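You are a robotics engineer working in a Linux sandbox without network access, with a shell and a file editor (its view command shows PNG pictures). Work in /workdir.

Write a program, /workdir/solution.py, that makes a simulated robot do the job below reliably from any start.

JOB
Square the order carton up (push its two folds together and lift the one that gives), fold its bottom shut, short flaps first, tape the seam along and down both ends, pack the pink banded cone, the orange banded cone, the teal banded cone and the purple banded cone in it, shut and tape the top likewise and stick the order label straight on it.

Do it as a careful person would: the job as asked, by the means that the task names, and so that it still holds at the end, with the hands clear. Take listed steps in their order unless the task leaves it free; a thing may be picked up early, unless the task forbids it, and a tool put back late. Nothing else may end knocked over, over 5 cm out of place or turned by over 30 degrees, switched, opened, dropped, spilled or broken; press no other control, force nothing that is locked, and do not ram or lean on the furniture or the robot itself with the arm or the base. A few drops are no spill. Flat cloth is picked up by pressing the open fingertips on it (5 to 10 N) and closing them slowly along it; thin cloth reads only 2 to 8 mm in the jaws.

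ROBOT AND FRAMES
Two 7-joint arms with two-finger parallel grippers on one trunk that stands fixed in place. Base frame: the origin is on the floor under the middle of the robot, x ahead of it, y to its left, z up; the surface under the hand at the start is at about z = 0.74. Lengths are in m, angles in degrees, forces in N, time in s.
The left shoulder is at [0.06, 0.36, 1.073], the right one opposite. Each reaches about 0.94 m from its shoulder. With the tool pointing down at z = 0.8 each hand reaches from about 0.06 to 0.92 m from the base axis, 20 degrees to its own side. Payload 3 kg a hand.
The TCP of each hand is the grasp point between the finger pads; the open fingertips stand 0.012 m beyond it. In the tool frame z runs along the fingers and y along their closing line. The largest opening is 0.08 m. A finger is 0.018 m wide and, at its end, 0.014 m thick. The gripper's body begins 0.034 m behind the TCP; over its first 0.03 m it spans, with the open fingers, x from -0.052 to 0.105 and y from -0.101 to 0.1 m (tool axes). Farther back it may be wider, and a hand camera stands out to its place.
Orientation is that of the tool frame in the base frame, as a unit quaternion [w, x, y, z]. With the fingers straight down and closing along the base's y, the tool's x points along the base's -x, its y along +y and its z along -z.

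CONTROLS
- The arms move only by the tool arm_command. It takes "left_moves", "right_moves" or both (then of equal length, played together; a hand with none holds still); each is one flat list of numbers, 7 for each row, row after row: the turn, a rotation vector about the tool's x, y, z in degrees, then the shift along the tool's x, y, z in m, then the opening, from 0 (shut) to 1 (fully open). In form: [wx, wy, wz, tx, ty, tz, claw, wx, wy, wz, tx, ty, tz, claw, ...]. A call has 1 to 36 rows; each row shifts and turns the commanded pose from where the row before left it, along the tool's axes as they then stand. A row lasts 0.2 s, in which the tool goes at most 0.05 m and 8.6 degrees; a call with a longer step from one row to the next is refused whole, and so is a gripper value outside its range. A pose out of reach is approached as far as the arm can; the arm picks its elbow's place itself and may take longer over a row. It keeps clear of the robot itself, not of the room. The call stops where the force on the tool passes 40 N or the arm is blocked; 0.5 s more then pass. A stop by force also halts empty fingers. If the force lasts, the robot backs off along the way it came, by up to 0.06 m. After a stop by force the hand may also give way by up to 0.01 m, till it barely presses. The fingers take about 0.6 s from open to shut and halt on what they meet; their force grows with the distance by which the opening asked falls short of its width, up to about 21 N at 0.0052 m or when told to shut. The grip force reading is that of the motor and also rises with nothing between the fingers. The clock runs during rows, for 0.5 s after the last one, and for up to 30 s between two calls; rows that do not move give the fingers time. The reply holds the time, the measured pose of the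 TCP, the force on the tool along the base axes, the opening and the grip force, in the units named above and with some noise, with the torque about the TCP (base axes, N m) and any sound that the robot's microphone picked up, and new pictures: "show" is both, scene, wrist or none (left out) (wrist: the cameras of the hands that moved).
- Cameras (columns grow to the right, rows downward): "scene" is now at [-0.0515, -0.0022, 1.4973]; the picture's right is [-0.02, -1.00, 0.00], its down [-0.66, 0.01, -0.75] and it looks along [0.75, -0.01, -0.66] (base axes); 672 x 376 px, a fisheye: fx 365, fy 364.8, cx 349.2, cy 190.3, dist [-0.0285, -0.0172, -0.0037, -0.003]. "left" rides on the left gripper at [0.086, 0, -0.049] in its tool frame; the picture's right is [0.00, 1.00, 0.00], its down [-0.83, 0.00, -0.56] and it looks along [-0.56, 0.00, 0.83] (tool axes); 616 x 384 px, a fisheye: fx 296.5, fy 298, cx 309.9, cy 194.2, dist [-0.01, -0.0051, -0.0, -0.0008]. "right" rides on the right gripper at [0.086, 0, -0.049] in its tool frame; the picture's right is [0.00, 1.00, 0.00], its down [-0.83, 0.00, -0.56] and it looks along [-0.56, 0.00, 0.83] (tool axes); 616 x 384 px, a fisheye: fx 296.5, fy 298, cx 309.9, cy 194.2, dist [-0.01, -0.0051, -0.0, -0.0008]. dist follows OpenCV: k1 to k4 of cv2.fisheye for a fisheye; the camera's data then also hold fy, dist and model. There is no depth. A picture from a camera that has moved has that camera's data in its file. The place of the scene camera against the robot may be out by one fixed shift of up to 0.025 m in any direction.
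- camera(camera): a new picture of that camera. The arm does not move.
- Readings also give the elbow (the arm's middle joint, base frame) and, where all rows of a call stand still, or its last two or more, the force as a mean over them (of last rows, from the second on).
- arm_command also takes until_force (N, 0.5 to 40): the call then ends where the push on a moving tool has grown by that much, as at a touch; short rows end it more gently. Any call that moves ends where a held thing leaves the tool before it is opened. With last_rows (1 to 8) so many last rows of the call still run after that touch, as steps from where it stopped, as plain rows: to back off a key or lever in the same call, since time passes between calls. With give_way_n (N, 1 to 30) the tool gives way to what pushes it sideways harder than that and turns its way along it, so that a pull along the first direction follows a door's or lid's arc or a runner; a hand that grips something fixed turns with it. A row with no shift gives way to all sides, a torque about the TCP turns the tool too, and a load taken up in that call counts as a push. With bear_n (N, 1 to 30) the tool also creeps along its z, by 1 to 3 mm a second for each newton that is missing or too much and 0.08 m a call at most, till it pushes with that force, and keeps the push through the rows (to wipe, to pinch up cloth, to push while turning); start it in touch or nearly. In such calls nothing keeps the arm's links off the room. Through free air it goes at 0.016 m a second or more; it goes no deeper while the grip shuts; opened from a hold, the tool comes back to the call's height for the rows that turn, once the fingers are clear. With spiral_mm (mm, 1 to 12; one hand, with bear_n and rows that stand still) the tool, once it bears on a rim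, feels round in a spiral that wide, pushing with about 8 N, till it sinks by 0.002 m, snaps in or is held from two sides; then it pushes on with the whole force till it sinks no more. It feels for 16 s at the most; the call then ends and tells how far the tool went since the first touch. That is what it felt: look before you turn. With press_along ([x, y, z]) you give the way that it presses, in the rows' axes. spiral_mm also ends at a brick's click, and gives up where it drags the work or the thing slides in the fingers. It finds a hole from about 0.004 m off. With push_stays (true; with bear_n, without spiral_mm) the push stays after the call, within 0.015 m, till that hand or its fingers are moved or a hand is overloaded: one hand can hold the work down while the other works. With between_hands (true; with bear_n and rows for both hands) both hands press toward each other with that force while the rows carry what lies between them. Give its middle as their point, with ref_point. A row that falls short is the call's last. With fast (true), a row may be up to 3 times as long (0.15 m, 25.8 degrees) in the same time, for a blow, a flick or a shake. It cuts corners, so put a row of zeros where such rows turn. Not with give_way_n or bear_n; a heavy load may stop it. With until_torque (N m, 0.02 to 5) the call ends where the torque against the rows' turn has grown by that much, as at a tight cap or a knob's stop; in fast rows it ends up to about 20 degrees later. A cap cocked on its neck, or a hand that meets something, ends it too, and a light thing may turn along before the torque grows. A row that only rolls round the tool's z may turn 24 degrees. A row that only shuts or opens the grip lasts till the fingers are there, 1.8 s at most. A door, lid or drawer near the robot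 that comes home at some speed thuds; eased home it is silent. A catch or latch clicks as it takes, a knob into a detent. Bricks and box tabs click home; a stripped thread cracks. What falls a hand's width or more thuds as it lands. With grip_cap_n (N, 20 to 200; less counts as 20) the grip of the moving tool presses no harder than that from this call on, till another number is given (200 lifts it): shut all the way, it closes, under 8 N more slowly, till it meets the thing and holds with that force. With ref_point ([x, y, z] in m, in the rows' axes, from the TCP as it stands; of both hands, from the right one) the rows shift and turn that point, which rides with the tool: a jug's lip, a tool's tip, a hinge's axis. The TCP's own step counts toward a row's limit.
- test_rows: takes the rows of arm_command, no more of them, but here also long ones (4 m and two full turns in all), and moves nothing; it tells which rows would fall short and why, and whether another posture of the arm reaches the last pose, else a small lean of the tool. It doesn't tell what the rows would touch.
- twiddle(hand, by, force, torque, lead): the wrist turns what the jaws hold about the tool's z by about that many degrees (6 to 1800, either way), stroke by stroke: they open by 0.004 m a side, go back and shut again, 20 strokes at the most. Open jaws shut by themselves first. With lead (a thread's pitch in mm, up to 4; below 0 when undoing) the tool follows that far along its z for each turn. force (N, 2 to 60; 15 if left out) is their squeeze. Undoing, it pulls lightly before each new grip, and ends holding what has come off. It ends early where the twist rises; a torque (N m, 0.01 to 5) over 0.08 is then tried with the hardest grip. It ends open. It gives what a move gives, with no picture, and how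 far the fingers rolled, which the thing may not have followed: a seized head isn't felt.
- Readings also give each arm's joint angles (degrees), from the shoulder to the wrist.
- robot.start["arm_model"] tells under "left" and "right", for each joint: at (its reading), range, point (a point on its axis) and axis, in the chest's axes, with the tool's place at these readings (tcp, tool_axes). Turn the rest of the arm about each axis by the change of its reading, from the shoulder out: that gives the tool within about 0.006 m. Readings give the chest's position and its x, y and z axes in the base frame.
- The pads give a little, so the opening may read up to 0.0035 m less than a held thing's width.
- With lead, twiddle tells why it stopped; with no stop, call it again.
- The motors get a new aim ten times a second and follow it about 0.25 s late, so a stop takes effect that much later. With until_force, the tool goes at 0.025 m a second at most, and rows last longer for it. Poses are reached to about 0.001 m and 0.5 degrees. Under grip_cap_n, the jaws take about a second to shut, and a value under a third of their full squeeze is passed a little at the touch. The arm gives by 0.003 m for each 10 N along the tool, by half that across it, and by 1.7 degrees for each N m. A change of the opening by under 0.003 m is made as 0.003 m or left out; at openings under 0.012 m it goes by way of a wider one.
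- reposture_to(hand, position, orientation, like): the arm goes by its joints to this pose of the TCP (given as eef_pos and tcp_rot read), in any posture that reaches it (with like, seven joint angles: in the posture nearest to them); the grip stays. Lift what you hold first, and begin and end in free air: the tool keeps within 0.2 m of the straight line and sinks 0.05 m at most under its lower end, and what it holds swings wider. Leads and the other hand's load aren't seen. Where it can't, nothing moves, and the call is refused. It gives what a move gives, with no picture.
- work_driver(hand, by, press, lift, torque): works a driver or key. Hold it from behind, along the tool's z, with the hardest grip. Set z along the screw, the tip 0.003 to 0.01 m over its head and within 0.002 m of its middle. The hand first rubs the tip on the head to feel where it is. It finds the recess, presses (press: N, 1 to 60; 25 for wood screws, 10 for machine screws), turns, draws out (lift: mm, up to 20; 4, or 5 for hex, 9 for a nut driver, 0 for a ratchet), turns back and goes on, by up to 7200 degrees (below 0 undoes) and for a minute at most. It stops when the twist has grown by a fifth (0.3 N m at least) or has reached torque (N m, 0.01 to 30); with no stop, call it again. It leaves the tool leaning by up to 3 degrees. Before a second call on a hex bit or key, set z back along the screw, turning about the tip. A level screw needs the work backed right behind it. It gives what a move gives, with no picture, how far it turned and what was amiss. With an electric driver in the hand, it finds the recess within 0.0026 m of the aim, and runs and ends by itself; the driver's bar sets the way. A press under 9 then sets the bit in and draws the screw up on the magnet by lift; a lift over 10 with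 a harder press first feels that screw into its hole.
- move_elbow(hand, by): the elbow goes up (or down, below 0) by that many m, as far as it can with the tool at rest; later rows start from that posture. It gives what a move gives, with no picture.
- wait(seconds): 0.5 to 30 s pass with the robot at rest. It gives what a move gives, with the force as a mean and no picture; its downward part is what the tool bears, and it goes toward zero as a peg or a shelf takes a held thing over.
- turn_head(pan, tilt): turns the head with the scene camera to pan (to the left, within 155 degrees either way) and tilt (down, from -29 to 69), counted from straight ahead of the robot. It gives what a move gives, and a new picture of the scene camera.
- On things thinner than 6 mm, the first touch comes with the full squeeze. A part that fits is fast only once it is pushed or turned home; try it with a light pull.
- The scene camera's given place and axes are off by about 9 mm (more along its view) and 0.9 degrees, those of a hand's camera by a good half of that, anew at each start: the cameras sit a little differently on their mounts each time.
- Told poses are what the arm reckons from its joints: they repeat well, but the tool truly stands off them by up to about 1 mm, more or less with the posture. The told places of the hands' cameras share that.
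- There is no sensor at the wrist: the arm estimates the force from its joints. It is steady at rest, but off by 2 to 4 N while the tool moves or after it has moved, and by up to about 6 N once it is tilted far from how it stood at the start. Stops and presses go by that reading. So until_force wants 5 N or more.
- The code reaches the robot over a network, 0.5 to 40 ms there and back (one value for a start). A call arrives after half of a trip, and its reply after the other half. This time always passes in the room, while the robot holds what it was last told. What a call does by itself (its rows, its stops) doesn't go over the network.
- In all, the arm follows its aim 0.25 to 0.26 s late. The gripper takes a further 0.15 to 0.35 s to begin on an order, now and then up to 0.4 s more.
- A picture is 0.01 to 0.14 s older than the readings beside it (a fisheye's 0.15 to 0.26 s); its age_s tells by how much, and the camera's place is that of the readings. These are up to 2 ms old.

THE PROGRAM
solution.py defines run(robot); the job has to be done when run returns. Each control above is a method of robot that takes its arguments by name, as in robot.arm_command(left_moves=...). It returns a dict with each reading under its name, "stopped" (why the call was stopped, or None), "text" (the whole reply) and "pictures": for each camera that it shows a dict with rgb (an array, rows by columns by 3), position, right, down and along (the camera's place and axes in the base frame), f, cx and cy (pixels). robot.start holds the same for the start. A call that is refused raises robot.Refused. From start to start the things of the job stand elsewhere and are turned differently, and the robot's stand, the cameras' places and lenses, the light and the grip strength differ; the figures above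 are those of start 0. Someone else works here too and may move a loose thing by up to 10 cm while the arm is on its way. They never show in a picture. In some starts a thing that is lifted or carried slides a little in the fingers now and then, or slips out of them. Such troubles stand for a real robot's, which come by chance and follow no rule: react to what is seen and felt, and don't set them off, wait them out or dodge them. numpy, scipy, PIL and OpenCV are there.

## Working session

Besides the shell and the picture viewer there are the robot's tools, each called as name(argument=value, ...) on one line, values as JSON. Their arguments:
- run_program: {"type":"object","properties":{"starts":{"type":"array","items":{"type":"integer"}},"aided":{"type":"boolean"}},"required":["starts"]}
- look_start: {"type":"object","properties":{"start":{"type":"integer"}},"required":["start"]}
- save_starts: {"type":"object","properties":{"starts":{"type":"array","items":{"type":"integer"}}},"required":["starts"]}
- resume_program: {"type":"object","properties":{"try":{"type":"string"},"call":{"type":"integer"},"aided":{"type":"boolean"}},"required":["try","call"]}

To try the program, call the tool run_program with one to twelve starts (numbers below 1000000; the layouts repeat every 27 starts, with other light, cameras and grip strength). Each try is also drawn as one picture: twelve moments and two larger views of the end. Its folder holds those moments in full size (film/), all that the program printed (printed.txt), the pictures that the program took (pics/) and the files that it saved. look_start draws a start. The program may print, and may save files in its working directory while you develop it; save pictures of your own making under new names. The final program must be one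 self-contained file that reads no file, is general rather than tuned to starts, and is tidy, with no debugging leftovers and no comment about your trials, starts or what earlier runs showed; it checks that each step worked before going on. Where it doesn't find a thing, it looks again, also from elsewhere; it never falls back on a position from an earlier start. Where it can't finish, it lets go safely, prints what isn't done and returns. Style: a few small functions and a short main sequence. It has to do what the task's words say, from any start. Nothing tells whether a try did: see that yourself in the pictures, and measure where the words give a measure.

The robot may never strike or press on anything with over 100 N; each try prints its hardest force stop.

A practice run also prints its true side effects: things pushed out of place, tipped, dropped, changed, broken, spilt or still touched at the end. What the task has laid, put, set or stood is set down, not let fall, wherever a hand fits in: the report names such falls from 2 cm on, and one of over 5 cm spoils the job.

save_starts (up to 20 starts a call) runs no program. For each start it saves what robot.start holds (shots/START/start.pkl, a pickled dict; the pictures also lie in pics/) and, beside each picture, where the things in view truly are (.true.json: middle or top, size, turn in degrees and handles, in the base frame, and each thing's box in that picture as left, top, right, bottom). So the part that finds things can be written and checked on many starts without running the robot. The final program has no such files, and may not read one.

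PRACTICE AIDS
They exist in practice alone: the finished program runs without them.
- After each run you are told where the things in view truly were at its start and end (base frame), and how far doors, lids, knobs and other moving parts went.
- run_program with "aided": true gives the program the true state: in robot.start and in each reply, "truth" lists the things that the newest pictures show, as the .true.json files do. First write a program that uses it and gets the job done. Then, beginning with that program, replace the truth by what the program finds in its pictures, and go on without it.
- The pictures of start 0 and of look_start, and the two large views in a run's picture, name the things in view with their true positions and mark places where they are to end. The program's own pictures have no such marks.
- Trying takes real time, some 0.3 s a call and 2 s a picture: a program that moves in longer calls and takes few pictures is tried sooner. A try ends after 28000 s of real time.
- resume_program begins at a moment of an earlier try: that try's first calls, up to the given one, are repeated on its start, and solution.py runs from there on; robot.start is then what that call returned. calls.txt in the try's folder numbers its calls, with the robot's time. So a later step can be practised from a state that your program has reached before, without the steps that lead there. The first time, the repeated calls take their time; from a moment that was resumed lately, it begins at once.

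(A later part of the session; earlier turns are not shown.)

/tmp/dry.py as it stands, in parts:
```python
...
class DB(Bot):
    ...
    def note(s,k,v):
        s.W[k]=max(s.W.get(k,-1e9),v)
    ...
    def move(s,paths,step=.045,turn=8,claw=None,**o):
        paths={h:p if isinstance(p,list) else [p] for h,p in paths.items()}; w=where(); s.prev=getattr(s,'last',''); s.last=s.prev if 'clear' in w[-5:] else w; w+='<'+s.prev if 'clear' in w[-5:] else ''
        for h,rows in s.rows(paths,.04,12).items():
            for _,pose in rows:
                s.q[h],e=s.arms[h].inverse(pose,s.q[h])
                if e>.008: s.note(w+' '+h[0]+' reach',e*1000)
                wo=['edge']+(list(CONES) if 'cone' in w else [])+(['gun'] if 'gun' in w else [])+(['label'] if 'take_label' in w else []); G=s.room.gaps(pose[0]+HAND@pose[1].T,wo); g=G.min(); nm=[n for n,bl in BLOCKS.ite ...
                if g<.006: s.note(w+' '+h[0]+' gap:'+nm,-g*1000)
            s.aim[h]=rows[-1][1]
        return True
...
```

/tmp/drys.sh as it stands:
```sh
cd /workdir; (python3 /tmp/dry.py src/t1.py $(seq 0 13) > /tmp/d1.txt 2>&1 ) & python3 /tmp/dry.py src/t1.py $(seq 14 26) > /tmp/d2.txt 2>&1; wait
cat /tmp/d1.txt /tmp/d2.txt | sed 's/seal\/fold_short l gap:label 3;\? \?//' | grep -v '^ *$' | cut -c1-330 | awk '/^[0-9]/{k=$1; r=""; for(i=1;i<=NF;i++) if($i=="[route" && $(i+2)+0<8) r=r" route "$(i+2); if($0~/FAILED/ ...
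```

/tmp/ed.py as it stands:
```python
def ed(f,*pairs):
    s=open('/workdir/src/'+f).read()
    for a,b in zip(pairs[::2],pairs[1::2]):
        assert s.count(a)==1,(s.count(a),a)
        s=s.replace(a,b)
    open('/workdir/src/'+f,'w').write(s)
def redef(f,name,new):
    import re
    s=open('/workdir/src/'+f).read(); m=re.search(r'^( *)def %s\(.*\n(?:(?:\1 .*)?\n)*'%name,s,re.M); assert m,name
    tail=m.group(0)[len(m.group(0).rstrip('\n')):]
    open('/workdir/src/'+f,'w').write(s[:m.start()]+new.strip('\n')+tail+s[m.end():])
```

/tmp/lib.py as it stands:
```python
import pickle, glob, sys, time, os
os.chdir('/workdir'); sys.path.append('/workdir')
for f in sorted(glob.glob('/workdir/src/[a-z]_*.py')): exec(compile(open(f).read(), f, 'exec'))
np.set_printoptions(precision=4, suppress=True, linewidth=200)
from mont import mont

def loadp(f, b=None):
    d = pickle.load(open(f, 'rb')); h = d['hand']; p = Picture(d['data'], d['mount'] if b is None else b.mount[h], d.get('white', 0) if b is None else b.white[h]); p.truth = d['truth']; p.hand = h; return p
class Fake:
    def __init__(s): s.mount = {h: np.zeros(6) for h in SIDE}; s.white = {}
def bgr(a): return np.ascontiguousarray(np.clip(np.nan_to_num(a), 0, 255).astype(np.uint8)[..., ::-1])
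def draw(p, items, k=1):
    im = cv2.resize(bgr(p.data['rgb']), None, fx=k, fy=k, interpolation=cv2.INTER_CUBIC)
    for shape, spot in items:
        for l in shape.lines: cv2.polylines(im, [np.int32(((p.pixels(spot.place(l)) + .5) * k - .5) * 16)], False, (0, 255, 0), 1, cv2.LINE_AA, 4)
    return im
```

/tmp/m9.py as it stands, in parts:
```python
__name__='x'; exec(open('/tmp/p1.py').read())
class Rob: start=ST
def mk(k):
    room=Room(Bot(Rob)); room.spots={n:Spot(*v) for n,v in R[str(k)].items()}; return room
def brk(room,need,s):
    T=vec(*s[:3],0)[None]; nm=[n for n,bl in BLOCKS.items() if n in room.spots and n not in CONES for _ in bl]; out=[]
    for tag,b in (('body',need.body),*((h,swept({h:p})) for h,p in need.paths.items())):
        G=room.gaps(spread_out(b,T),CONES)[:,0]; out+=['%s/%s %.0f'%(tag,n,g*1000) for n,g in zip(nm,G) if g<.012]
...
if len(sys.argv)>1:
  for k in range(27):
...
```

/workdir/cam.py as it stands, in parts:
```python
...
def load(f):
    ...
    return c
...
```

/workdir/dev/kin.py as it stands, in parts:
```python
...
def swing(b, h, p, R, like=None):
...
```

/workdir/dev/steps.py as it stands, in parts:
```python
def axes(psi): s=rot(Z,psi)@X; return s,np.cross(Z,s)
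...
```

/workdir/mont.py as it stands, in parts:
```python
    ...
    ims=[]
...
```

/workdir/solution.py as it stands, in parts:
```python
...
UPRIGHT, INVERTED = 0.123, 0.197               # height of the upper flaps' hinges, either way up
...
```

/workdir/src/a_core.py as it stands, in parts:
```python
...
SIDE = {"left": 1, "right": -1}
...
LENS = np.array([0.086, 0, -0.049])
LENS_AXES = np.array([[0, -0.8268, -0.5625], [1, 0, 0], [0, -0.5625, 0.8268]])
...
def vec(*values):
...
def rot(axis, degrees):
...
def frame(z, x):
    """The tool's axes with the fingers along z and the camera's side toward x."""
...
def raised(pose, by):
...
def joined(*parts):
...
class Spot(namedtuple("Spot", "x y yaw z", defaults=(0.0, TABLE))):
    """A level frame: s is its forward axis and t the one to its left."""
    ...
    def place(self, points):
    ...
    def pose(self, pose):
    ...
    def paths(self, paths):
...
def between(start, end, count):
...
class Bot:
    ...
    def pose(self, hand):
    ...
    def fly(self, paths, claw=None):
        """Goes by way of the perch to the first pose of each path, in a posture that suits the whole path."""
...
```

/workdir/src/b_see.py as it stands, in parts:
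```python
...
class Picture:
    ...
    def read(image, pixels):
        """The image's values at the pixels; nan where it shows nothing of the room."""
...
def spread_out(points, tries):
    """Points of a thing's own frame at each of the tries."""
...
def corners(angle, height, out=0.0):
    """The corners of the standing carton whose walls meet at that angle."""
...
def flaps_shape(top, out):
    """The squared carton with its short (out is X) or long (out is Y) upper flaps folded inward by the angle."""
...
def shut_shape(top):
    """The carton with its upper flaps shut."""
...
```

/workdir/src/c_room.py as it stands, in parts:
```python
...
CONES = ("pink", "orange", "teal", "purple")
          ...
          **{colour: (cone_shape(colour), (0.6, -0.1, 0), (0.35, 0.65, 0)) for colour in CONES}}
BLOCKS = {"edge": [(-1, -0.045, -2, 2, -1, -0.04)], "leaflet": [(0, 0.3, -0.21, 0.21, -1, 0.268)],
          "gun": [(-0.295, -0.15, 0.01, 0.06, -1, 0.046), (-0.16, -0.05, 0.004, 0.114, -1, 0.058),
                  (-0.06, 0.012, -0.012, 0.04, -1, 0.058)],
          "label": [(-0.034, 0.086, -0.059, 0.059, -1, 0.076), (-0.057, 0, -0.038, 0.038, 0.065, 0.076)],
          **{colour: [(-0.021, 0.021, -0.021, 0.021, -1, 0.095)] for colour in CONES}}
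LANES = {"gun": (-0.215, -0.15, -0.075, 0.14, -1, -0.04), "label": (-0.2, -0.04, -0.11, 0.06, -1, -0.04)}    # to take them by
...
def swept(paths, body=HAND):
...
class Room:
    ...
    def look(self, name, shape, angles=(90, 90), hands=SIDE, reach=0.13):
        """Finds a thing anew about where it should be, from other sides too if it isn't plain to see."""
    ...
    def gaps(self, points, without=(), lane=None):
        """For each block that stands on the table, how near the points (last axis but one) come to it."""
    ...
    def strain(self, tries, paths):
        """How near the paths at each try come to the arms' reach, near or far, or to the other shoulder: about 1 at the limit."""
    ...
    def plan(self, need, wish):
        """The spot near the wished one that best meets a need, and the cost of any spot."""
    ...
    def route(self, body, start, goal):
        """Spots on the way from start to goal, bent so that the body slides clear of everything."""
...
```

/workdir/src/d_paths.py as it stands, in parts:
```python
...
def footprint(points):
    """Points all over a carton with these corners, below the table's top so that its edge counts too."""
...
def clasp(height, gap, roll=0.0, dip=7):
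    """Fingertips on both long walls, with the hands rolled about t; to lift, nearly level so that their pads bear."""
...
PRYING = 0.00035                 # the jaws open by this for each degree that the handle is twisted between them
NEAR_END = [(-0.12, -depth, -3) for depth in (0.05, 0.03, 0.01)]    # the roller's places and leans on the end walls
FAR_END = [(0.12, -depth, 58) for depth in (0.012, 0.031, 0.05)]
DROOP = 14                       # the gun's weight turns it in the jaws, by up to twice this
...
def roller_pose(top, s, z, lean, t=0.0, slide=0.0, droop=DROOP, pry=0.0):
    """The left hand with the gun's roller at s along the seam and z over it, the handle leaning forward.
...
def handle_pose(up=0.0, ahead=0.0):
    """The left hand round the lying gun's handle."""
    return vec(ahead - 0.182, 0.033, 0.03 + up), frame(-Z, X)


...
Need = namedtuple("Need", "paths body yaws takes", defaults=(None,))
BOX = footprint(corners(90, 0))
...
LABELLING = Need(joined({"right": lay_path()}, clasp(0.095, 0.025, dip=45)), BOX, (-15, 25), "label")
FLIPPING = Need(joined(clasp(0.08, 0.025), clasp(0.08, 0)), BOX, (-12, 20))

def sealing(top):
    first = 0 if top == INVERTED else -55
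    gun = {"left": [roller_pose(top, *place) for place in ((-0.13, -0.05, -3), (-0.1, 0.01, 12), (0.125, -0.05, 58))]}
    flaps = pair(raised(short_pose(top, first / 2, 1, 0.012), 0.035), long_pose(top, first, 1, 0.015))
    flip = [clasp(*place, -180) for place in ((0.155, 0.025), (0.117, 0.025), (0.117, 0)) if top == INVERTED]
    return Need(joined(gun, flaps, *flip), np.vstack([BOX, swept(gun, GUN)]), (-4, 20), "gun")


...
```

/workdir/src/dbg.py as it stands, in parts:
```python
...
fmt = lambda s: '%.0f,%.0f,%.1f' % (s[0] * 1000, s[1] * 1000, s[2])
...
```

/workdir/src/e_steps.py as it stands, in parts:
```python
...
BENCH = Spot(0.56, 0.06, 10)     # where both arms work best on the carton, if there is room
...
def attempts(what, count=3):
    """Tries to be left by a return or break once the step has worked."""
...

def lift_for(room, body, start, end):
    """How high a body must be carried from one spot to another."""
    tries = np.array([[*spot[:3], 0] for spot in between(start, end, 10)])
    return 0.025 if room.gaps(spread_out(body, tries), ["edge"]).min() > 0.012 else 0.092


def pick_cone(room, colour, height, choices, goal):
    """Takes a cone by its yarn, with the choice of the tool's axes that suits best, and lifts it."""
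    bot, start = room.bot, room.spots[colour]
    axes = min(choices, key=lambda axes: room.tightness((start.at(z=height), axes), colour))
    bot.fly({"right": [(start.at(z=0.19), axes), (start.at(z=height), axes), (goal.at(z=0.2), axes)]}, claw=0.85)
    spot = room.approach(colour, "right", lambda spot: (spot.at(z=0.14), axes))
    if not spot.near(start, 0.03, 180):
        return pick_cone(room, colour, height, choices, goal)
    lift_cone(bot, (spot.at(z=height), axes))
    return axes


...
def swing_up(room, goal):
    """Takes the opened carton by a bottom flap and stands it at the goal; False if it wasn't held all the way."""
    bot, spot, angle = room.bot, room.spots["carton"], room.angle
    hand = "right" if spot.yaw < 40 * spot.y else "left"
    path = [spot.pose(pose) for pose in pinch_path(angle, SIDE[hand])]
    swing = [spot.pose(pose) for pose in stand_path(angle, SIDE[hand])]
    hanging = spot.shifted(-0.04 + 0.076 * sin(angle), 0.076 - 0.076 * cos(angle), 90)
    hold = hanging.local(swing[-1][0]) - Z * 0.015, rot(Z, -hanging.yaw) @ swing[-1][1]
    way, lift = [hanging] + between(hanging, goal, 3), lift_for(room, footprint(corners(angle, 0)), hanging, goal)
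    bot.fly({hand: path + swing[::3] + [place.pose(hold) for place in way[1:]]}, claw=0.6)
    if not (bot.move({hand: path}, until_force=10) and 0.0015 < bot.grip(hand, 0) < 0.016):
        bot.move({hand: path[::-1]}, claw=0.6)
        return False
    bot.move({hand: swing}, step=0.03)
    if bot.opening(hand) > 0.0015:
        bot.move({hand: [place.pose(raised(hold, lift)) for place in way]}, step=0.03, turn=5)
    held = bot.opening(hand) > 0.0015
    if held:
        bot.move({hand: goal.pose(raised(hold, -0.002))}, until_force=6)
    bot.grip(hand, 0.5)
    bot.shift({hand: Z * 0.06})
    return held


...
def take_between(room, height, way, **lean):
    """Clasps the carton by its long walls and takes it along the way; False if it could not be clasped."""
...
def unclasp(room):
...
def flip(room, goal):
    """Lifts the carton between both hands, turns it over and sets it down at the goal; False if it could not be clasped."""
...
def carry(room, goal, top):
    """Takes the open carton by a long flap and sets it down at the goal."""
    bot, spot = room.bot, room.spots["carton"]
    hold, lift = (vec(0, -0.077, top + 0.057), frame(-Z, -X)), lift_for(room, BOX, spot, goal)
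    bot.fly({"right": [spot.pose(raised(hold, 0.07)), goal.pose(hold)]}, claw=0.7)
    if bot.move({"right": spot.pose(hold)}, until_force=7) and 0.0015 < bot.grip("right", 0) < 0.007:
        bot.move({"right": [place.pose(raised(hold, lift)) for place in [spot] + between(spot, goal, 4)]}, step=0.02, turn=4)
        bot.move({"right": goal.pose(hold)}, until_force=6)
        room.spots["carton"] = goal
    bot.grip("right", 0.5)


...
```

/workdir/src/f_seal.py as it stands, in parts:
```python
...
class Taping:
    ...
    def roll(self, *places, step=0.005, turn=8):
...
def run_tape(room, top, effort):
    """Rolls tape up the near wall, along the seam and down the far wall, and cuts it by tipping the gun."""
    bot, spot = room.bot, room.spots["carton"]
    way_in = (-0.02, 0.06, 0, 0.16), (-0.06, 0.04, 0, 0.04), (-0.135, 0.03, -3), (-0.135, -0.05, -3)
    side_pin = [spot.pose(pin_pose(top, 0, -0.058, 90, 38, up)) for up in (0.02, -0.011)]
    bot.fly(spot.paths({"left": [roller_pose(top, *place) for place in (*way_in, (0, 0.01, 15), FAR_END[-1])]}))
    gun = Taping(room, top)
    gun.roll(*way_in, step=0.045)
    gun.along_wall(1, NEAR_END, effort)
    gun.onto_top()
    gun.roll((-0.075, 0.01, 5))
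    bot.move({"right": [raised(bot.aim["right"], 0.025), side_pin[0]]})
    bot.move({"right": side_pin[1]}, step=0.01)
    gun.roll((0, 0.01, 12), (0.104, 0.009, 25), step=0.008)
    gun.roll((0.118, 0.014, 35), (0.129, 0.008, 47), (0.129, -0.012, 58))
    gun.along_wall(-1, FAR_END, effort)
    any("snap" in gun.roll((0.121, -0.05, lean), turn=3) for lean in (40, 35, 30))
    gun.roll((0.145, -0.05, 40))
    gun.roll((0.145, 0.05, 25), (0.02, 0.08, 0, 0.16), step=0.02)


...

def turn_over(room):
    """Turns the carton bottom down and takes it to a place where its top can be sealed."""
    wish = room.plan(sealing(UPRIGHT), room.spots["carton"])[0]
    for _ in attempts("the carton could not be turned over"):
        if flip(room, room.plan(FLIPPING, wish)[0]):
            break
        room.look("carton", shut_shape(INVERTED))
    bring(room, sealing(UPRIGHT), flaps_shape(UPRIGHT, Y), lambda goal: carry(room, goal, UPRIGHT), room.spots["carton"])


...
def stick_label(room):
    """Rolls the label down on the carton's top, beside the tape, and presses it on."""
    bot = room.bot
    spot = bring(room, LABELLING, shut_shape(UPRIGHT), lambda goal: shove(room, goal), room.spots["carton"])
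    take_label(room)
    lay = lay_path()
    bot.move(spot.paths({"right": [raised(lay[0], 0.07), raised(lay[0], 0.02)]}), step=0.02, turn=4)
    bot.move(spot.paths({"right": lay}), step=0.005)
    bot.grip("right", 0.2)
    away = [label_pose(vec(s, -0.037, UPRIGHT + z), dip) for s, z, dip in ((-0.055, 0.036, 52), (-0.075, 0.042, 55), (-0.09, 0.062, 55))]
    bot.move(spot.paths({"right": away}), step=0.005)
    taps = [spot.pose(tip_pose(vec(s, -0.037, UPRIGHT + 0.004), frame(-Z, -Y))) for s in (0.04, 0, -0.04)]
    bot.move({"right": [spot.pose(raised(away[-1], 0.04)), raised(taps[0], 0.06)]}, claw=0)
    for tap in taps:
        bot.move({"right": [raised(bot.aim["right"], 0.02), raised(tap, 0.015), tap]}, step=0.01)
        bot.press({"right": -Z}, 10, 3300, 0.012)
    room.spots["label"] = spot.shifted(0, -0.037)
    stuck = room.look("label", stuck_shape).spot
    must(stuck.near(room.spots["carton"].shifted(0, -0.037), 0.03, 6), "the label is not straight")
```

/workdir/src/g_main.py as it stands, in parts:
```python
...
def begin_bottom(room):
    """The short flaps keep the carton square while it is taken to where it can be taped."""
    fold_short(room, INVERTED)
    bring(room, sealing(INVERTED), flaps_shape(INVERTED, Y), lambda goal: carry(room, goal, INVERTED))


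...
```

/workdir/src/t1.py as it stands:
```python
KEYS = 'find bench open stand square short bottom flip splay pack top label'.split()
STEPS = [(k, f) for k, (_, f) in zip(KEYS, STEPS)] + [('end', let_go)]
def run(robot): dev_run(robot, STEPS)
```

View /workdir/v/a.png

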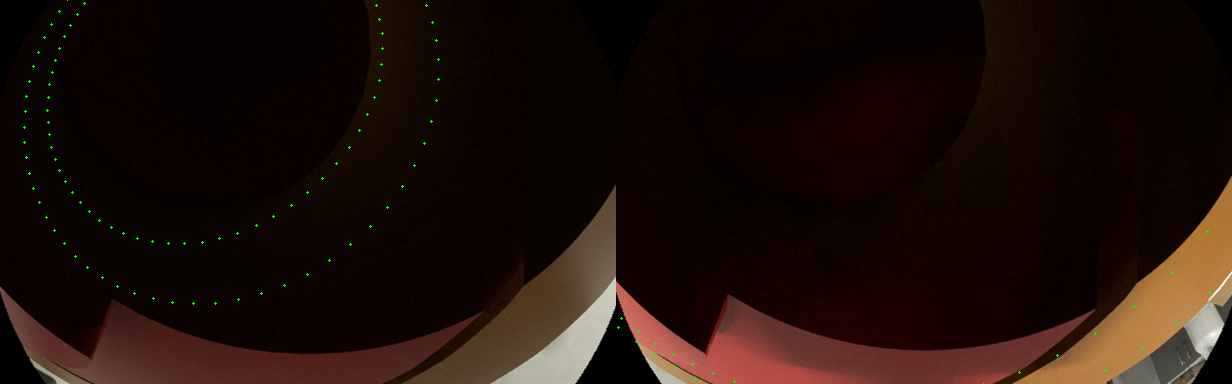

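```bash
cd /workdir; cat > /tmp/cm.py <<'E'
exec(open('/tmp/lib.py').read())
for f in sorted(glob.glob('shots/*/start.pkl'),key=lambda f:int(f.split('/')[1])):
    S=pickle.load(open(f,'rb')); o=f.split('/')[1]
    for h in SIDE:
        w,*x=S[h+'_tcp_rot']; R=Rotation.from_quat([*x,w]).as_matrix(); d=S['pictures'][h]
        o+=' | %s %s f%.0f'%(np.round((np.array(d['position'])-S[h+'_eef_pos'])@R*1000),np.round(np.array(d['along'])@R,2),d['f'])
    print(o)
E
python3 /tmp/cm.py | head -30; grep slip runs/08[23]*/log.txt | sed 's/runs.//; s/.log.txt//'
```

```text
0 | [ 86.   0. -49.] [-0.56  0.    0.83] f296 | [ 86.  -1. -49.] [-0.56  0.    0.83] f296
1 | [ 86.   0. -49.] [-0.56 -0.    0.83] f296 | [ 86.  -1. -48.] [-0.56 -0.    0.83] f296
2 | [ 86.  -1. -49.] [-0.56 -0.    0.83] f296 | [ 85.   1. -48.] [-0.56  0.    0.83] f296
3 | [ 87.   0. -49.] [-0.56  0.    0.83] f296 | [ 86.  -1. -49.] [-0.56  0.    0.83] f296
4 | [ 86.  -0. -48.] [-0.56 -0.    0.83] f296 | [ 85.   0. -48.] [-0.56 -0.    0.83] f296
5 | [ 86.  -0. -48.] [-0.56  0.    0.83] f296 | [ 85.   1. -49.] [-0.56  0.    0.83] f296
6 | [ 86.   0. -49.] [-0.56  0.    0.83] f296 | [ 85.  -1. -48.] [-0.56  0.    0.83] f296
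7 | [ 86.  -0. -49.] [-0.56 -0.    0.83] f296 | [ 84.  -1. -48.] [-0.56 -0.    0.83] f296
8 | [ 86.  -0. -49.] [-0.56 -0.    0.83] f296 | [ 85.   1. -49.] [-0.56 -0.    0.83] f296
9 | [ 86.  -0. -49.] [-0.56 -0.    0.83] f296 | [ 86.   1. -49.] [-0.56 -0.    0.83] f296
10 | [ 84.  -0. -45.] [-0.56 -0.    0.83] f296 | [ 85.  -0. -49.] [-0.56 -0.    0.83] f296
11 | [ 86.   0. -49.] [-0.56 -0.    0.83] f296 | [ 87.  -1. -48.] [-0.56 -0.    0.83] f296
12 | [ 85.   0. -47.] [-0.56  0.    0.83] f296 | [ 87.   0. -48.] [-0.56  0.    0.83] f296
13 | [ 86.   0. -49.] [-0.56 -0.    0.83] f296 | [ 87.   0. -48.] [-0.56 -0.    0.83] f296
14 | [ 86.   0. -49.] [-0.56 -0.    0.83] f296 | [ 87.  -0. -49.] [-0.56  0.    0.83] f296
15 | [ 86.   0. -49.] [-0.56 -0.    0.83] f296 | [ 87.   1. -49.] [-0.56 -0.    0.83] f296
16 | [ 86.  -0. -49.] [-0.56 -0.    0.83] f296 | [ 86.   1. -49.] [-0.56 -0.    0.83] f296
17 | [ 86.  -0. -49.] [-0.56  0.    0.83] f296 | [ 86.   1. -49.] [-0.56  0.    0.83] f296
18 | [ 86.   0. -49.] [-0.56 -0.    0.83] f296 | [ 87.  -0. -48.] [-0.56  0.    0.83] f296
19 | [ 86.  -1. -48.] [-0.56  0.    0.83] f296 | [ 85.   0. -48.] [-0.56  0.    0.83] f296
20 | [ 86.   0. -49.] [-0.56  0.    0.83] f296 | [ 87.   0. -49.] [-0.56  0.    0.83] f296
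21 | [ 86.   0. -49.] [-0.56  0.    0.83] f296 | [ 85.  -1. -48.] [-0.56  0.    0.83] f296
22 | [ 86.   0. -49.] [-0.56 -0.    0.83] f296 | [ 87.  -0. -48.] [-0.56 -0.    0.83] f296
23 | [ 86.   0. -49.] [-0.56  0.    0.83] f296 | [ 86.  -1. -49.] [-0.56  0.    0.83] f296
24 | [ 86.   0. -49.] [-0.56 -0.    0.83] f296 | [ 87.  -1. -48.] [-0.56 -0.    0.83] f296
25 | [ 86.  -0. -49.] [-0.56  0.    0.83] f296 | [ 85.  -0. -48.] [-0.56  0.    0.83] f296
26 | [ 86.   0. -49.] [-0.56 -0.    0.83] f296 | [ 87.   0. -49.] [-0.56  0.    0.83] f296
082_start115:  slip 0.3 mm -0.5 deg grip 42.9
082_start115:  slip 0.1 mm -0.0 deg grip 42.8
082_start119:  slip 0.1 mm -0.8 deg grip 30.3
082_start119:  slip 0.7 mm -0.1 deg grip 31.5
082_start119:  slip 0.6 mm -0.4 deg grip 31.0
082_start119:  slip 0.6 mm -0.2 deg grip 31.0
082_start120:  slip -0.1 mm -0.9 deg grip 36.0
082_start120:  slip 0.4 mm -0.8 deg grip 36.1
082_start120:  slip -0.3 mm -0.4 deg grip 35.5
082_start120:  slip 1.5 mm -0.7 deg grip 36.2
082_start120:  slip 0.7 mm 0.1 deg grip 35.9
082_start120:  slip 4.0 mm 0.6 deg grip 36.4
082_start120:  slip 0.1 mm -0.5 deg grip 35.9
082_start120:  slip 5.7 mm -0.6 deg grip 36.2
083_start142:  slip 0.3 mm -0.9 deg grip 29.1
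083_start142:  slip 0.7 mm -0.5 deg grip 28.8
083_start142:  slip 2.2 mm -0.7 deg grip 28.9
083_start142:  slip 4.1 mm -0.3 deg grip 28.9
083_start147:  slip -1.2 mm 1.9 deg grip 32.6
083_start147:  slip 1.3 mm 1.2 deg grip 31.9
083_start147:  slip -0.6 mm 1.9 deg grip 32.1
083_start147:  slip 1.1 mm 1.2 deg grip 32.1
083_start153:  slip -0.8 mm 22.0 deg grip 23.1
083_start153:  slip 2.8 mm 27.2 deg grip 23.3
```

```bash
cd /workdir; cat > /tmp/gt.py <<'E'
exec(open('/tmp/lib.py').read())
ims=[]
for f in sorted(glob.glob('runs/083*/p*gun_slip*')):
    if '158' in f and int(f.split('/p')[1][:3])>44: continue
    p=loadp(f); d=p.data; A=np.array([d['right'],d['down'],d['along']]).T@LENS_AXES.T; axes=frame(A[:,2],A[:,0]); point=np.array(d['position'])-axes@LENS
    t=p.truth.get('red tape gun'); print(f[5:25],np.round(point,3),np.round(axes[:,2],2), t and np.round((np.array(t['centre'])-point)@axes*1000),t and {k:t[k] for k in t if k in('yaw','tilt')})
    if f[5:22] in('083_start142/p045','083_start153/p054','083_start147/p036','083_start158/p043'): ims.append(cv2.resize(np.array(d['rgb']),None,fx=.5,fy=.5))
cv2.imwrite('v/a.png',np.hstack(ims)[...,::-1])
E
python3 /tmp/gt.py; grep -n "" runs/083_start158/calls.txt | sed -n '268,282p' | cut -c1-260
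```

```text
083_start142/p045_gu [0.493 0.159 1.18 ] [ 0.25 -0.94 -0.25] [ 39. -17.   1.] {'yaw': 103.0, 'tilt': 76}
083_start142/p046_gu [0.674 0.252 1.069] [-0. -0. -1.] [ 40. -16.   2.] {'yaw': -1.0, 'tilt': 1}
083_start142/p088_gu [0.497 0.179 1.107] [ 0.18 -0.95 -0.24] [ 42. -17.   3.] {'yaw': 101.0, 'tilt': 76}
083_start142/p089_gu [0.673 0.253 1.069] [-0.  0. -1.] [ 43. -16.   2.] {'yaw': -1.0, 'tilt': 1}
083_start147/p036_gu [0.368 0.067 1.181] [ 0.01 -0.97 -0.24] [ 39. -18.   1.] {'yaw': 90.0, 'tilt': 76}
083_start147/p037_gu [0.446 0.359 1.069] [ 0. -0. -1.] [ 40. -18.   1.] {'yaw': 4.0, 'tilt': 1}
083_start147/p069_gu [0.352 0.098 1.107] [ 0.08 -0.97 -0.24] [ 40. -17.   1.] {'yaw': 94.0, 'tilt': 76}
083_start147/p070_gu [0.447 0.36  1.069] [-0.  0. -1.] [ 40. -17.   2.] {'yaw': 4.0, 'tilt': 1}
083_start153/p054_gu [0.36  0.07  1.182] [ 0.08 -0.97 -0.24] [ 36. -18.  17.] {'yaw': -84.0, 'tilt': 99}
083_start153/p055_gu [0.441 0.454 1.069] [ 0. -0. -1.] [ 38. -17.  21.] {'yaw': 3.0, 'tilt': 28}
083_start158/p038_gu [0.353 0.08  1.181] [ 0.12 -0.96 -0.24] [ 39. -17.   1.] {'yaw': 97.0, 'tilt': 76}
083_start158/p039_gu [0.535 0.417 1.07 ] [ 0. -0. -1.] [ 40. -17.   2.] {'yaw': 1.0, 'tilt': 0}
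083_start158/p043_gu [0.354 0.081 1.181] [ 0.11 -0.96 -0.24] [ 40. -16.   1.] {'yaw': 96.0, 'tilt': 77}
083_start158/p044_gu [0.535 0.417 1.069] [-0. -0. -1.] [ 40. -17.   0.] {'yaw': 1.0, 'tilt': 1}
268:268 448.9 s arm_command
269:269 450.4 s arm_command
270:270 451.9 s arm_command
271:271 453.6 s arm_command
272:272 457.0 s reposture_to
273:273 458.4 s arm_command
274:274 459.4 s wait
275:275 459.4 s camera
276:276 463.6 s arm_command
277:277 466.6 s reposture_to
278:278 467.9 s arm_command
279:279 468.9 s wait
280:280 468.9 s camera
281:281 471.4 s arm_command
282:282 474.1 s arm_command
```

View /workdir/v/a.png

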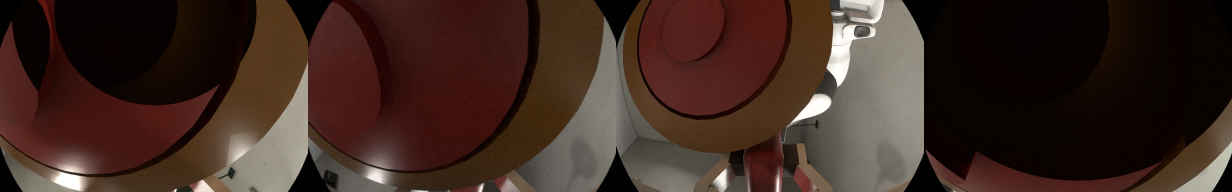

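```bash
cd /workdir; python3 - <<'E'
exec(open('/tmp/ed.py').read())
ed('d_paths.py','''    """The left hand round the lying gun's handle."""
    return vec(ahead - 0.182, 0.033, 0.03 + up), frame(-Z, X)''','''    """The left hand round the lying gun's handle, leaning back so that its camera can see the roll."""
    return vec(ahead - 0.182, 0.033, 0.03 + up), frame(-Z, X) @ rot(Y, DROOP)''')
E
cat > /tmp/m11.py <<'E'
exec(open('/tmp/m9.py').read().split('if len(sys.argv)')[0])
def brk2(room,need,s):
    T=vec(*s[:3],0)[None]; nm=[n+x for n,bl in BLOCKS.items() if n in room.spots and n not in CONES for x in ['']*len(bl)+['LANE']*(n==need.takes)]; out=[]
    for tag,b in (('body',need.body),*((h,swept({h:p})) for h,p in need.paths.items())):
        G=room.gaps(spread_out(b,T),CONES,need.takes)[:,0]; out+=['%s/%s %.0f'%(tag,n,g*1000) for n,g in zip(nm,G) if g<.015]
    return ', '.join(out)+' strain '+' '.join('%s%.2f'%(h[0],room.strain(T,{h:p})[0]) for h,p in need.paths.items())
if __name__!='lib':
 for k in (10,18,12,13,23,26,15,7,2):
    room=mk(k); print(k,*[n+' '+fmt(room.spots[n]) for n in ('edge','leaflet','gun','label')])
    for nm,need in (('bottom',sealing(INVERTED)),('top',sealing(UPRIGHT))):
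        s,c=room.plan(need,BENCH); print('   ',nm,fmt(s),'%.2f'%c(s),brk2(room,need,s))
E
python3 /tmp/m11.py; cat /tmp/map.py
```

```text
10 edge 345,0,0 leaflet 771,215,4 gun 722,395,7 label 565,-107,4
    bottom 415,-98,0 1.62 body/edge 7, body/label 5 strain l0.04 r0.03
    top 486,30,18 0.66  strain l0.19 r0.00
18 edge 295,0,0 leaflet 740,239,-3 gun 617,424,1 label 599,-57,5
    bottom 425,-83,7 0.47  strain l0.02 r0.02
    top 432,4,14 1.31 body/label 6 strain l0.44 r0.07
12 edge 293,0,0 leaflet 705,251,-12 gun 628,340,3 label 607,-152,8
    bottom 417,-97,4 0.53  strain l0.02 r0.03
    top 429,-55,5 0.75  strain l0.12 r0.10
13 edge 295,0,0 leaflet 754,85,-6 gun 684,442,1 label 619,-61,-10
    bottom 429,-79,8 0.45  strain l0.02 r0.01
    top 450,12,16 0.84 body/label 14 strain l0.29 r0.02
23 edge 296,0,0 leaflet 754,87,2 gun 719,384,0 label 620,-104,-21
    bottom 427,-61,10 0.47  strain l0.05 r0.01
    top 453,-4,14 0.52  strain l0.14 r0.02
26 edge 294,0,0 leaflet 741,239,10 gun 652,450,8 label 644,-52,-3
    bottom 451,-54,12 0.37  strain l0.03 r0.00
    top 425,-36,10 0.64  strain l0.11 r0.11
15 edge 396,0,0 leaflet 875,155,1 gun 742,304,4 label 612,-196,-23
    bottom 495,-29,1 0.57  strain l0.11 r0.00
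    top 496,-30,4 0.37  strain l0.06 r0.00
7 edge 495,0,0 leaflet 959,-98,8 gun 857,231,2 label 783,-354,-12
    bottom 587,15,16 1.06 body/edge 13 strain l0.47 r0.00
    top 585,29,15 1.10 body/edge 12 strain l0.51 r0.00
2 edge 346,0,0 leaflet 843,90,-9 gun 752,372,-2 label 659,-126,-6
    bottom 462,-72,4 0.40  strain l0.03 r0.00
    top 520,11,13 0.26  strain l0.05 r0.00
def room_map(S,name,extra=()):
    im=np.full((230,300,3),255,np.uint8); px=lambda p:np.int32(np.c_[(0.6-p[:,1])*300,(0.97-p[:,0])*300])
    for n,bl in BLOCKS.items():
        for s0,s1,t0,t1,top,sl in bl: cv2.fillPoly(im,[px(Spot(*S[n]).place([[s0,t0,0],[s1,t0,0],[s1,t1,0],[s0,t1,0]]))],{'edge':(220,220,220),'gun':(0,0,220),'label':(60,60,60),'leaflet':(150,200,200)}.get(n,(255,150,255)))
    for spot,(a,b),c in [(Spot(*S['carton']),(.135,.183),(180,220,255))]+list(extra): cv2.polylines(im,[px(spot.place([[a,b,0],[-a,b,0],[-a,-b,0],[a,-b,0]]))],True,c,1,cv2.LINE_AA)
    cv2.circle(im,tuple(px(np.array([[.55,0]]))[0].tolist()),2,(0,0,0),-1); cv2.putText(im,name,(3,15),0,.5,(0,0,0)); return cv2.copyMakeBorder(im,1,1,1,1,0)
```

```bash
cd /workdir; cat > /tmp/m12.py <<'E'
__name__='lib'; exec(open('/tmp/m11.py').read().replace("if __name__!='lib'","if 0"))
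def gunpath(top,droop):
    way_in = (-0.06, 0.04, 0, 0.04), (-0.135, 0.03, -3), (-0.135, -0.05, -3),(-0.117,0.019,-3),(0,.01,12),(.104,.009,25),(.12,-.05,58),(.145,-.05,40)
    return [roller_pose(top,*p,droop=droop) for p in way_in]
for top in (INVERTED,UPRIGHT):
  print('top',top)
  for yaw in (-15,-5,5,15):
    for y in (-.05,.03,.08,.13):
        o='%3d %5.2f'%(yaw,y)
        for x in (.43,.46,.49,.52):
            s=Spot(x,y,yaw); o+=' | %4.1f'%min(99,mk(0).strain(vec(*s[:3],0)[None],{'left':sealing(top).paths['left']})[0])
            o+=' %-8s'%ik({'left':[s.pose(p) for p in gunpath(top,14)]})[3:]
        print(o)
E
python3 /tmp/m12.py
```

```text
top 0.197
-15 -0.05 |  0.8 e0 m6    |  0.6 e0 m10   |  3.6 e26 m14  | 23.7 e54 m4  
-15  0.03 | 13.0 e27 m0   |  2.0 e0 m3    |  0.8 e0 m7    |  5.2 e31 m12 
-15  0.08 | 27.8 e53 m0   |  3.9 e0 m0    |  0.5 e0 m6    |  2.7 e22 m11 
-15  0.13 | 23.5 e47 m0   |  3.4 e1 m0    |  0.5 e0 m6    |  1.7 e10 m11 
 -5 -0.05 |  0.9 e0 m7    |  0.3 e0 m10   |  0.2 e0 m13   |  1.3 e223 m0 
 -5  0.03 | 43.5 e53 m0   |  8.7 e3 m0    |  1.6 e0 m4    |  0.4 e0 m9   
 -5  0.08 | 99.0 e146 m0  | 37.3 e60 m0   |  5.7 e0 m0    |  0.8 e0 m5   
 -5  0.13 | 99.0 e189 m0  | 67.3 e84 m0   |  9.4 e20 m0   |  1.3 e0 m3   
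  5 -0.05 |  0.2 e0 m12   |  0.1 e0 m14   |  0.1 e0 m17   |  0.3 e0 m20  
  5  0.03 | 24.8 e4 m0    |  7.3 e0 m2    |  1.8 e0 m5    |  0.4 e0 m9   
  5  0.08 | 99.0 e118 m0  | 72.3 e63 m0   | 14.2 e11 m0   |  2.5 e0 m3   
  5  0.13 | 99.0 e296 m0  | 99.0 e184 m0  | 58.3 e73 m0   |  8.7 e8 m0   
 15 -0.05 |  0.2 e14 m0   |  0.0 e0 m4    |  0.0 e0 m10   |  0.1 e0 m15  
 15  0.03 |  3.6 e0 m6    |  1.4 e0 m8    |  0.5 e0 m11   |  0.1 e0 m13  
 15  0.08 | 70.3 e17 m0   | 23.7 e0 m0    |  6.7 e0 m3    |  1.6 e0 m6   
 15  0.13 | 99.0 e122 m0  | 99.0 e92 m0   | 63.0 e46 m0   | 12.1 e0 m0   
top 0.123
-15 -0.05 |  0.8 e0 m6    |  0.8 e0 m10   |  5.4 e32 m14  | 35.1 e58 m18 
-15  0.03 | 14.6 e28 m0   |  2.3 e0 m2    |  1.1 e132 m0  |  7.8 e37 m12 
-15  0.08 | 35.0 e61 m0   |  4.8 e1 m0    |  0.7 e0 m5    |  3.9 e25 m10 
-15  0.13 | 33.1 e63 m0   |  4.6 e5 m0    |  0.6 e0 m5    |  2.5 e26 m10 
 -5 -0.05 |  0.7 e0 m6    |  0.2 e0 m10   |  0.3 e0 m13   |  2.0 e126 m0 
 -5  0.03 | 39.4 e56 m0   |  8.3 e4 m0    |  1.6 e0 m4    |  0.6 e0 m9   
 -5  0.08 | 99.0 e146 m0  | 39.7 e60 m0   |  6.1 e1 m0    |  0.9 e0 m5   
 -5  0.13 | 99.0 e341 m0  | 81.8 e92 m0   | 11.2 e23 m0   |  1.5 e0 m3   
  5 -0.05 |  0.1 e0 m10   |  0.1 e0 m13   |  0.1 e0 m16   |  0.4 e0 m19  
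  5  0.03 | 16.4 e25 m0   |  5.4 e0 m1    |  1.5 e0 m5    |  0.3 e0 m8   
  5  0.08 | 99.0 e134 m0  | 59.2 e70 m0   | 12.5 e15 m0   |  2.3 e0 m3   
  5  0.13 | 99.0 e367 m0  | 99.0 e184 m0  | 57.9 e73 m0   |  8.9 e9 m0   
 15 -0.05 |  0.2 e31 m0   |  0.0 e1 m0    |  0.0 e0 m5    |  0.1 e0 m10  
 15  0.03 |  1.5 e0 m3    |  0.8 e0 m5    |  0.3 e0 m8    |  0.1 e0 m12  
 15  0.08 | 32.7 e61 m0   | 13.5 e23 m0   |  4.4 e0 m1    |  1.2 e0 m5   
 15  0.13 | 99.0 e192 m0  | 99.0 e122 m0  | 46.5 e61 m0   |  9.7 e6 m0   
```

```bash
cd /workdir; cat > /tmp/e1.py <<'E'
exec(open('/tmp/ed.py').read())
ed('c_room.py','''          "label": [(-0.034, 0.086, -0.059, 0.059, -1, 0.076), (-0.057, 0, -0.038, 0.038, 0.065, 0.076)],
''','''          "label": [(-0.034, 0.086, -0.059, 0.059, -1, 0.076), (-0.057, 0, -0.038, 0.038, 0.065, 0.076),
                    (-0.057, 0, -0.038, 0.038, -1, -0.04)],
''','''BLOCKS = {"edge"''','''# Boxes (s, s, t, t, z, z) to keep out of; those that end under the table's top count only for the carton's footprint.
BLOCKS = {"edge"''')
s=open('/workdir/src/e_steps.py').read(); a=s.index('def lift_for'); b=s.index('def pick_cone'); open('/workdir/src/e_steps.py','w').write(s[:a]+s[b:])
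ed('e_steps.py','''    way, lift = [hanging] + between(hanging, goal, 3), lift_for(room, footprint(corners(angle, 0)), hanging, goal)
    bot.fly({hand: path + swing[::3] + [place.pose(hold) for place in way[1:]]}, claw=0.6)''','''    way = room.route(footprint(corners(angle, 0)), hanging, goal)
    bot.fly({hand: path + swing[::3] + [place.pose(hold) for place in way[::3]]}, claw=0.6)''',
'''[place.pose(raised(hold, lift)) for place in way]}, step=0.03, turn=5)''','''[place.pose(raised(hold, 0.025)) for place in way]}, step=0.03, turn=5)''',
'''    hold, lift = (vec(0, -0.077, top + 0.057), frame(-Z, -X)), lift_for(room, BOX, spot, goal)
''','''    hold, way = (vec(0, -0.077, top + 0.057), frame(-Z, -X)), room.route(BOX, spot, goal)
''','''[place.pose(raised(hold, lift)) for place in [spot] + between(spot, goal, 4)]}''','''[place.pose(raised(hold, 0.02)) for place in [spot] + way]}''')
ed('d_paths.py','''NEAR_END = [''','''WAY_IN = [(0.03, 0.06, 0, 0.14), (-0.06, 0.04, 0, 0.04), (-0.135, 0.03, -3), (-0.135, -0.05, -3)]
NEAR_END = [''','''((-0.13, -0.05, -3), (-0.1, 0.01, 12), (0.125, -0.05, 58))]}''','''(*WAY_IN[::3], (-0.1, 0.01, 12), (0.125, -0.05, 58))]}''')
ed('f_seal.py','''    way_in = (-0.02, 0.06, 0, 0.16), (-0.06, 0.04, 0, 0.04), (-0.135, 0.03, -3), (-0.135, -0.05, -3)
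''','','(*way_in, (0, 0.01, 15)','(*WAY_IN, (0, 0.01, 15)','gun.roll(*way_in,','gun.roll(*WAY_IN,','(0.02, 0.08, 0, 0.16), step','WAY_IN[0], step')
E
python3 /tmp/e1.py; time bash /tmp/drys.sh;  cat /tmp/d1.txt /tmp/d2.txt | grep -E "^(10|18|12|13|23|26|15|7|2) " | cut -c1-330
```

```text
3  route 5]
7       fly/clear<<genexpr>/tape_down_end l reach 8; fly/clear<splay l reach 8
10  route 1]
10       seal/fold_long r gap:label -5
11       take_label/fly r reach 105; take_label/dappr r reach 100; stick_label/take_label r reach 101; stick_label r reach 13
13       seal/take_gun l reach 16; seal/put_gun l reach 16; 
14       fly/clear<stand_up/swing_up r reach 11
15       turn_over/flip l gap:gun -0
18       seal/take_gun l reach 66; seal/put_gun l reach 111; splay r reach 18; seal/fold_short r reach 21; 
19       fly/clear<stand_up/swing_up r reach 535
20       seal/fold_long r gap:label 3
2 507,53,-41(0.6) [route 40 13] 506,53,-41(0.2) 454,-80,4(0.4) 493,-26,-15(0.3) [route 146 74] 516,2,-17(0.1) [route 33 22] 455,-41,9(0.3) 449,-38,2(0.1) 454,-39,9(0.2) [route 35 34] 459,69,0(0.3) [route 37 35] 
7 602,-82,-3(0.3) [route 40 30] 602,-82,-3(0.1) 587,15,16(1.1) 607,13,-17(0.2) [route 111 42] 608,13,-17(0.2) [route 13 91] 586,25,16(1.0) 596,39,15(0.4) 586,28,16(1.0) [route 12 91] 609,28,11(0.1) [route 19 98] 
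10 469,97,-43(1.3) [route 23 10] 469,97,-43(0.9) 436,-1,15(2.4) 480,108,-18(0.3) [route 108 35] 488,122,-24(0.1) [route 12 1] 485,31,17(0.7) 427,125,4(0.8) 485,31,17(0.8) [route 18 17] 488,77,10(0.3) [route 60 19] 
12 433,7,-49(1.3) [route 37 12] 433,7,-49(0.9) 409,-98,2(0.6) 474,-27,-14(0.4) [route 116 44] 485,-4,-15(0.3) [route 38 21] 415,-64,5(0.7) 399,-70,1(0.1) 414,-64,5(0.7) [route 42 19] 436,-3,8(0.2) [route 44 21] 
13 480,106,-41(0.9) [route 40 14] 480,106,-41(0.5) 419,-96,4(0.5) 506,94,-18(0.5) [route 175 50] 511,103,-22(0.1) [route 37 25] 411,-80,1(0.7) 410,-80,1(0.0) 411,-81,1(0.6) 441,139,1(0.5) [route 53 30] 
15 519,12,-42(0.7) [route 22 16] 518,12,-42(0.4) 497,-27,1(0.6) 521,-14,-19(0.1) [route 108 39] 528,-6,-20(0.1) [route 36 26] 498,-30,4(0.2) 481,36,-1(0.9) 497,-31,4(0.3) [route 26 28] 501,45,-1(0.2) [route 35 34] 
18 454,102,-44(1.2) [route 40 12] 454,102,-44(0.9) 411,-83,5(0.6) 488,100,-18(0.5) [route 143 40] 495,113,-22(0.1) [route 30 19] 406,-76,4(1.3) 402,-76,4(0.1) 440,107,3(0.4) [route 34 22] 
23 485,75,-43(0.7) [route 40 10] 485,75,-43(0.3) 415,-97,3(0.6) 498,34,-16(0.4) [route 174 45] 520,65,-19(0.1) [route 42 25] 416,-49,6(0.7) 404,-43,3(0.1) 417,-45,7(0.6) [route 42 23] 431,128,1(0.4) [route 53 28] 
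26 492,108,-39(0.5) [route 40 20] 493,108,-39(0.5) 436,-64,10(0.4) 497,69,-17(0.4) [route 190 66] 512,100,-20(0.1) [route 53 24] 423,-52,7(0.4) 423,-52,7(0.0) 440,129,1(0.4) [route 61 44] 
real	4m2.296s
user	7m19.965s
sys	0m23.498s
```

```bash
cd /workdir; cat > /tmp/e1.py <<'E'
exec(open('/tmp/ed.py').read())
ed('d_paths.py','''    flip = [clasp(*place, -180) for place in ((0.155, 0.025), (0.117, 0.025), (0.117, 0)) if top == INVERTED]
    return Need(joined(gun, flaps, *flip),''','''    return Need(joined(gun, flaps),''',
'''FLIPPING = Need(joined(clasp(0.08, 0.025), clasp(0.08, 0)), BOX, (-12, 20))''',
'''LIFTING = Need(joined(*[clasp(height, gap, -180) for height, gap in ((0.155, 0.025), (0.117, 0.025), (0.117, 0))]), BOX, (-12, 20))
LOWERING = Need(joined(clasp(0.08, 0.025), clasp(0.08, 0)), BOX, (-12, 20))''')
redef('e_steps.py','shove','''
def shove(room, goal, top):
    """Slides the shut carton to the goal between both hands."""
    way = [place.paths(clasp(top - 0.028, -0.005, dip=45)) for place in room.route(BOX, room.spots["carton"], goal)]
    if take_between(room, top - 0.028, joined(*way), dip=45):
        room.spots["carton"] = goal
    unclasp(room)
''')
redef('e_steps.py','bring','''
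def bring(room, need, top, shut):
    """Finds the carton and, unless it stands well enough, takes it to the nearest place where the need is met."""
    for _ in attempts("the carton could not be brought to a good place", 4):
        spot = room.look("carton", shut_shape(top) if shut else flaps_shape(top, Y), (-15, 25)).spot
        goal, cost = room.plan(need, spot)
        if cost(spot) < max(0.35, cost(goal) + 0.15):
            return spot
        (shove if shut else carry)(room, goal, top)
''')
redef('f_seal.py','turn_over','''
def turn_over(room):
    """Turns the carton bottom down and takes it to a place where its top can be sealed."""
    for _ in attempts("the carton could not be turned over"):
        wish = room.plan(sealing(UPRIGHT), bring(room, LIFTING, INVERTED, shut=True))[0]
        if flip(room, room.plan(LOWERING, wish)[0]):
            break
    bring(room, sealing(UPRIGHT), UPRIGHT, shut=False)
''')
ed('f_seal.py','''bring(room, LABELLING, shut_shape(UPRIGHT), lambda goal: shove(room, goal), room.spots["carton"])''','''bring(room, LABELLING, UPRIGHT, shut=True)''')
ed('g_main.py','''bring(room, sealing(INVERTED), flaps_shape(INVERTED, Y), lambda goal: carry(room, goal, INVERTED))''','''bring(room, sealing(INVERTED), INVERTED, shut=False)''')
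s=open('/tmp/dry.py').read()
s=s.replace("if e>.008: s.note(","if e>.008 and os.environ.get('V'): print('   ',w,h,np.round(pose[0],3),np.round(pose[1][:,2],2),'e%.0f'%(e*1000),np.round(s.q[h]))\n                if e>.008: s.note(")
open('/tmp/dry.py','w').write(s)
E
python3 /tmp/e1.py; (V=1 python3 /tmp/dry.py src/t1.py 18 11 > /tmp/o1.txt & V=1 python3 /tmp/dry.py src/t1.py 19 10 13 > /tmp/o2.txt; wait); cat /tmp/o1.txt /tmp/o2.txt | awk '{k=$1; n[k]++; if(n[k]<=2 || $1~/^[0-9]/) print}' | cut -c1-300; python3 -c "
import pickle; print(pickle.load(open('shots/0/start.pkl','rb'))['arm_model']['left']['range'])"
```

```text
    seal/take_gun left [0.452 0.454 0.854] [ 0.24  0.01 -0.97] e66 [ -16.    2.    8.  162.   31.    2. -205.]
    seal/put_gun left [0.434 0.453 0.88 ] [ 0.24  0.01 -0.97] e15 [  -7.   -6.   -4.  167.   18.    6. -205.]
    seal/put_gun left [0.434 0.453 0.844] [ 0.24  0.01 -0.97] e111 [ -28.    3.   23.  164.   41.   -0. -205.]
    splay right [ 0.203 -0.073  0.903] [ 0.09  0.01 -1.  ] e18 [ 64. -22.  -0. 170.  -9.  28.  -2.]
    seal/fold_short right [ 0.198 -0.074  0.907] [ 0.09  0.01 -1.  ] e21 [ 65. -23.  -0. 170.  -9.  29.  -1.]
    seal/fold_short right [ 0.209 -0.073  0.912] [ 0.09  0.01 -1.  ] e9 [ 63. -23.  -0. 170.  -9.  30.  -3.]
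    seal/take_gun left [0.452 0.454 0.854] [ 0.24  0.01 -0.97] e66 [ -16.    2.    8.  162.   31.    2. -205.]
18 454,102,-44(1.2) [route 40 12] 454,102,-44(0.9) 412,-83,5(0.6) 488,100,-18(0.5) [route 143 40] 495,113,-22(0.1) 411,-82,5(0.6) [route 29 19] 411,-82,5(0.2) 404,-84,5(0.1) 406,-76,4(1.3) 402,-76,4(0.1) 440,107,3(0.4) [route 34 22] 440,107,3(0.1) 
    take_label/fly right [ 0.545 -0.353  1.069] [ 0.83  0.01 -0.55] e26 [  13.  -16.  -15.  139. -160.    0.   59.]
    take_label/fly right [ 0.561 -0.353  1.033] [ 0.83  0.01 -0.55] e68 [  17.  -10.  -18.  139. -160.    5.   69.]
    take_label/dappr right [ 0.606 -0.353  0.922] [ 0.83  0.01 -0.55] e100 [  -7.    9.    8.  135. -160.   20.   77.]
    stick_label/take_label right [ 0.609 -0.352  0.889] [ 0.83  0.01 -0.55] e97 [  -8.   14.    9.  135. -160.   25.   76.]
    stick_label/take_label right [ 0.612 -0.351  0.855] [ 0.83  0.01 -0.55] e96 [  -8.   19.    8.  134. -160.   29.   75.]
    stick_label right [ 0.6   -0.314  1.012] [ 0.83  0.   -0.55] e13 [   3.   -2.   -0.  133. -160.    8.   64.]
11 526,-126,-22(0.5) [route 40 12] 526,-126,-22(0.1) 551,30,12(0.1) 554,17,-22(0.1) [route 135 45] 555,14,-23(0.1) 534,7,14(0.2) [route 56 89] 534,7,14(0.1) 534,7,11(0.1) 529,9,13(0.1) 501,-25,12(0.3) 509,-17,11(0.1) 513,-25,11(0.0) 
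    fly/clear<stand_up/swing_up right [0.63  0.073 1.13 ] [-0.08 -0.25 -0.97] e9 [ 41.  46.  -2.  40.  -7. 106. -35.]
19 623,26,-32(0.5) [route 37 17] 623,26,-32(0.2) 598,103,14(0.4) 614,100,-20(0.1) [route 113 49] 615,100,-22(0.1) 600,110,15(0.4) [route 23 103] 600,110,15(0.3) 607,86,3(0.1) [route 26 120] 607,86,3(0.0) 593,102,13(0.6) 598,48,11(0.3) 593,100,13(0.6) [route 17 113] 593,101,13(0.5) 611,101,10(0.1) 
      fly/clear<stand_up/swing_up r reach 9
10 469,97,-43(1.3) [route 23 10] 469,97,-43(0.9) 535,56,17(0.6) 506,112,-27(0.2) [route 108 35] 503,116,-26(0.1) 534,57,18(0.7) [route 75 23] 534,57,18(0.5) 449,135,0(0.4) [route 41 32] 449,135,-0(0.1) 485,31,17(0.8) 427,125,4(0.8) [route 18 17] 485,31,17(0.5) 488,77,10(0.3) [route 60 19] 488,77,10(
      seal/fold_long r gap:label -5
13 480,106,-41(0.9) [route 40 14] 480,106,-41(0.5) 420,-96,4(0.5) 506,94,-18(0.5) [route 175 49] 511,103,-22(0.1) 418,-75,7(0.6) [route 37 24] 417,-75,7(0.1) 412,-76,5(0.1) 411,-80,1(0.7) 411,-80,1(0.0) 411,-80,1(0.6) 441,139,1(0.5) [route 53 30] 441,139,0(0.1) 
[[-164.0, 164.0], [-99.0, 99.0], [-164.0, 164.0], [6.0, 174.0], [-164.0, 164.0], [-33.0, 179.0], [-209.0, 119.0]]
```

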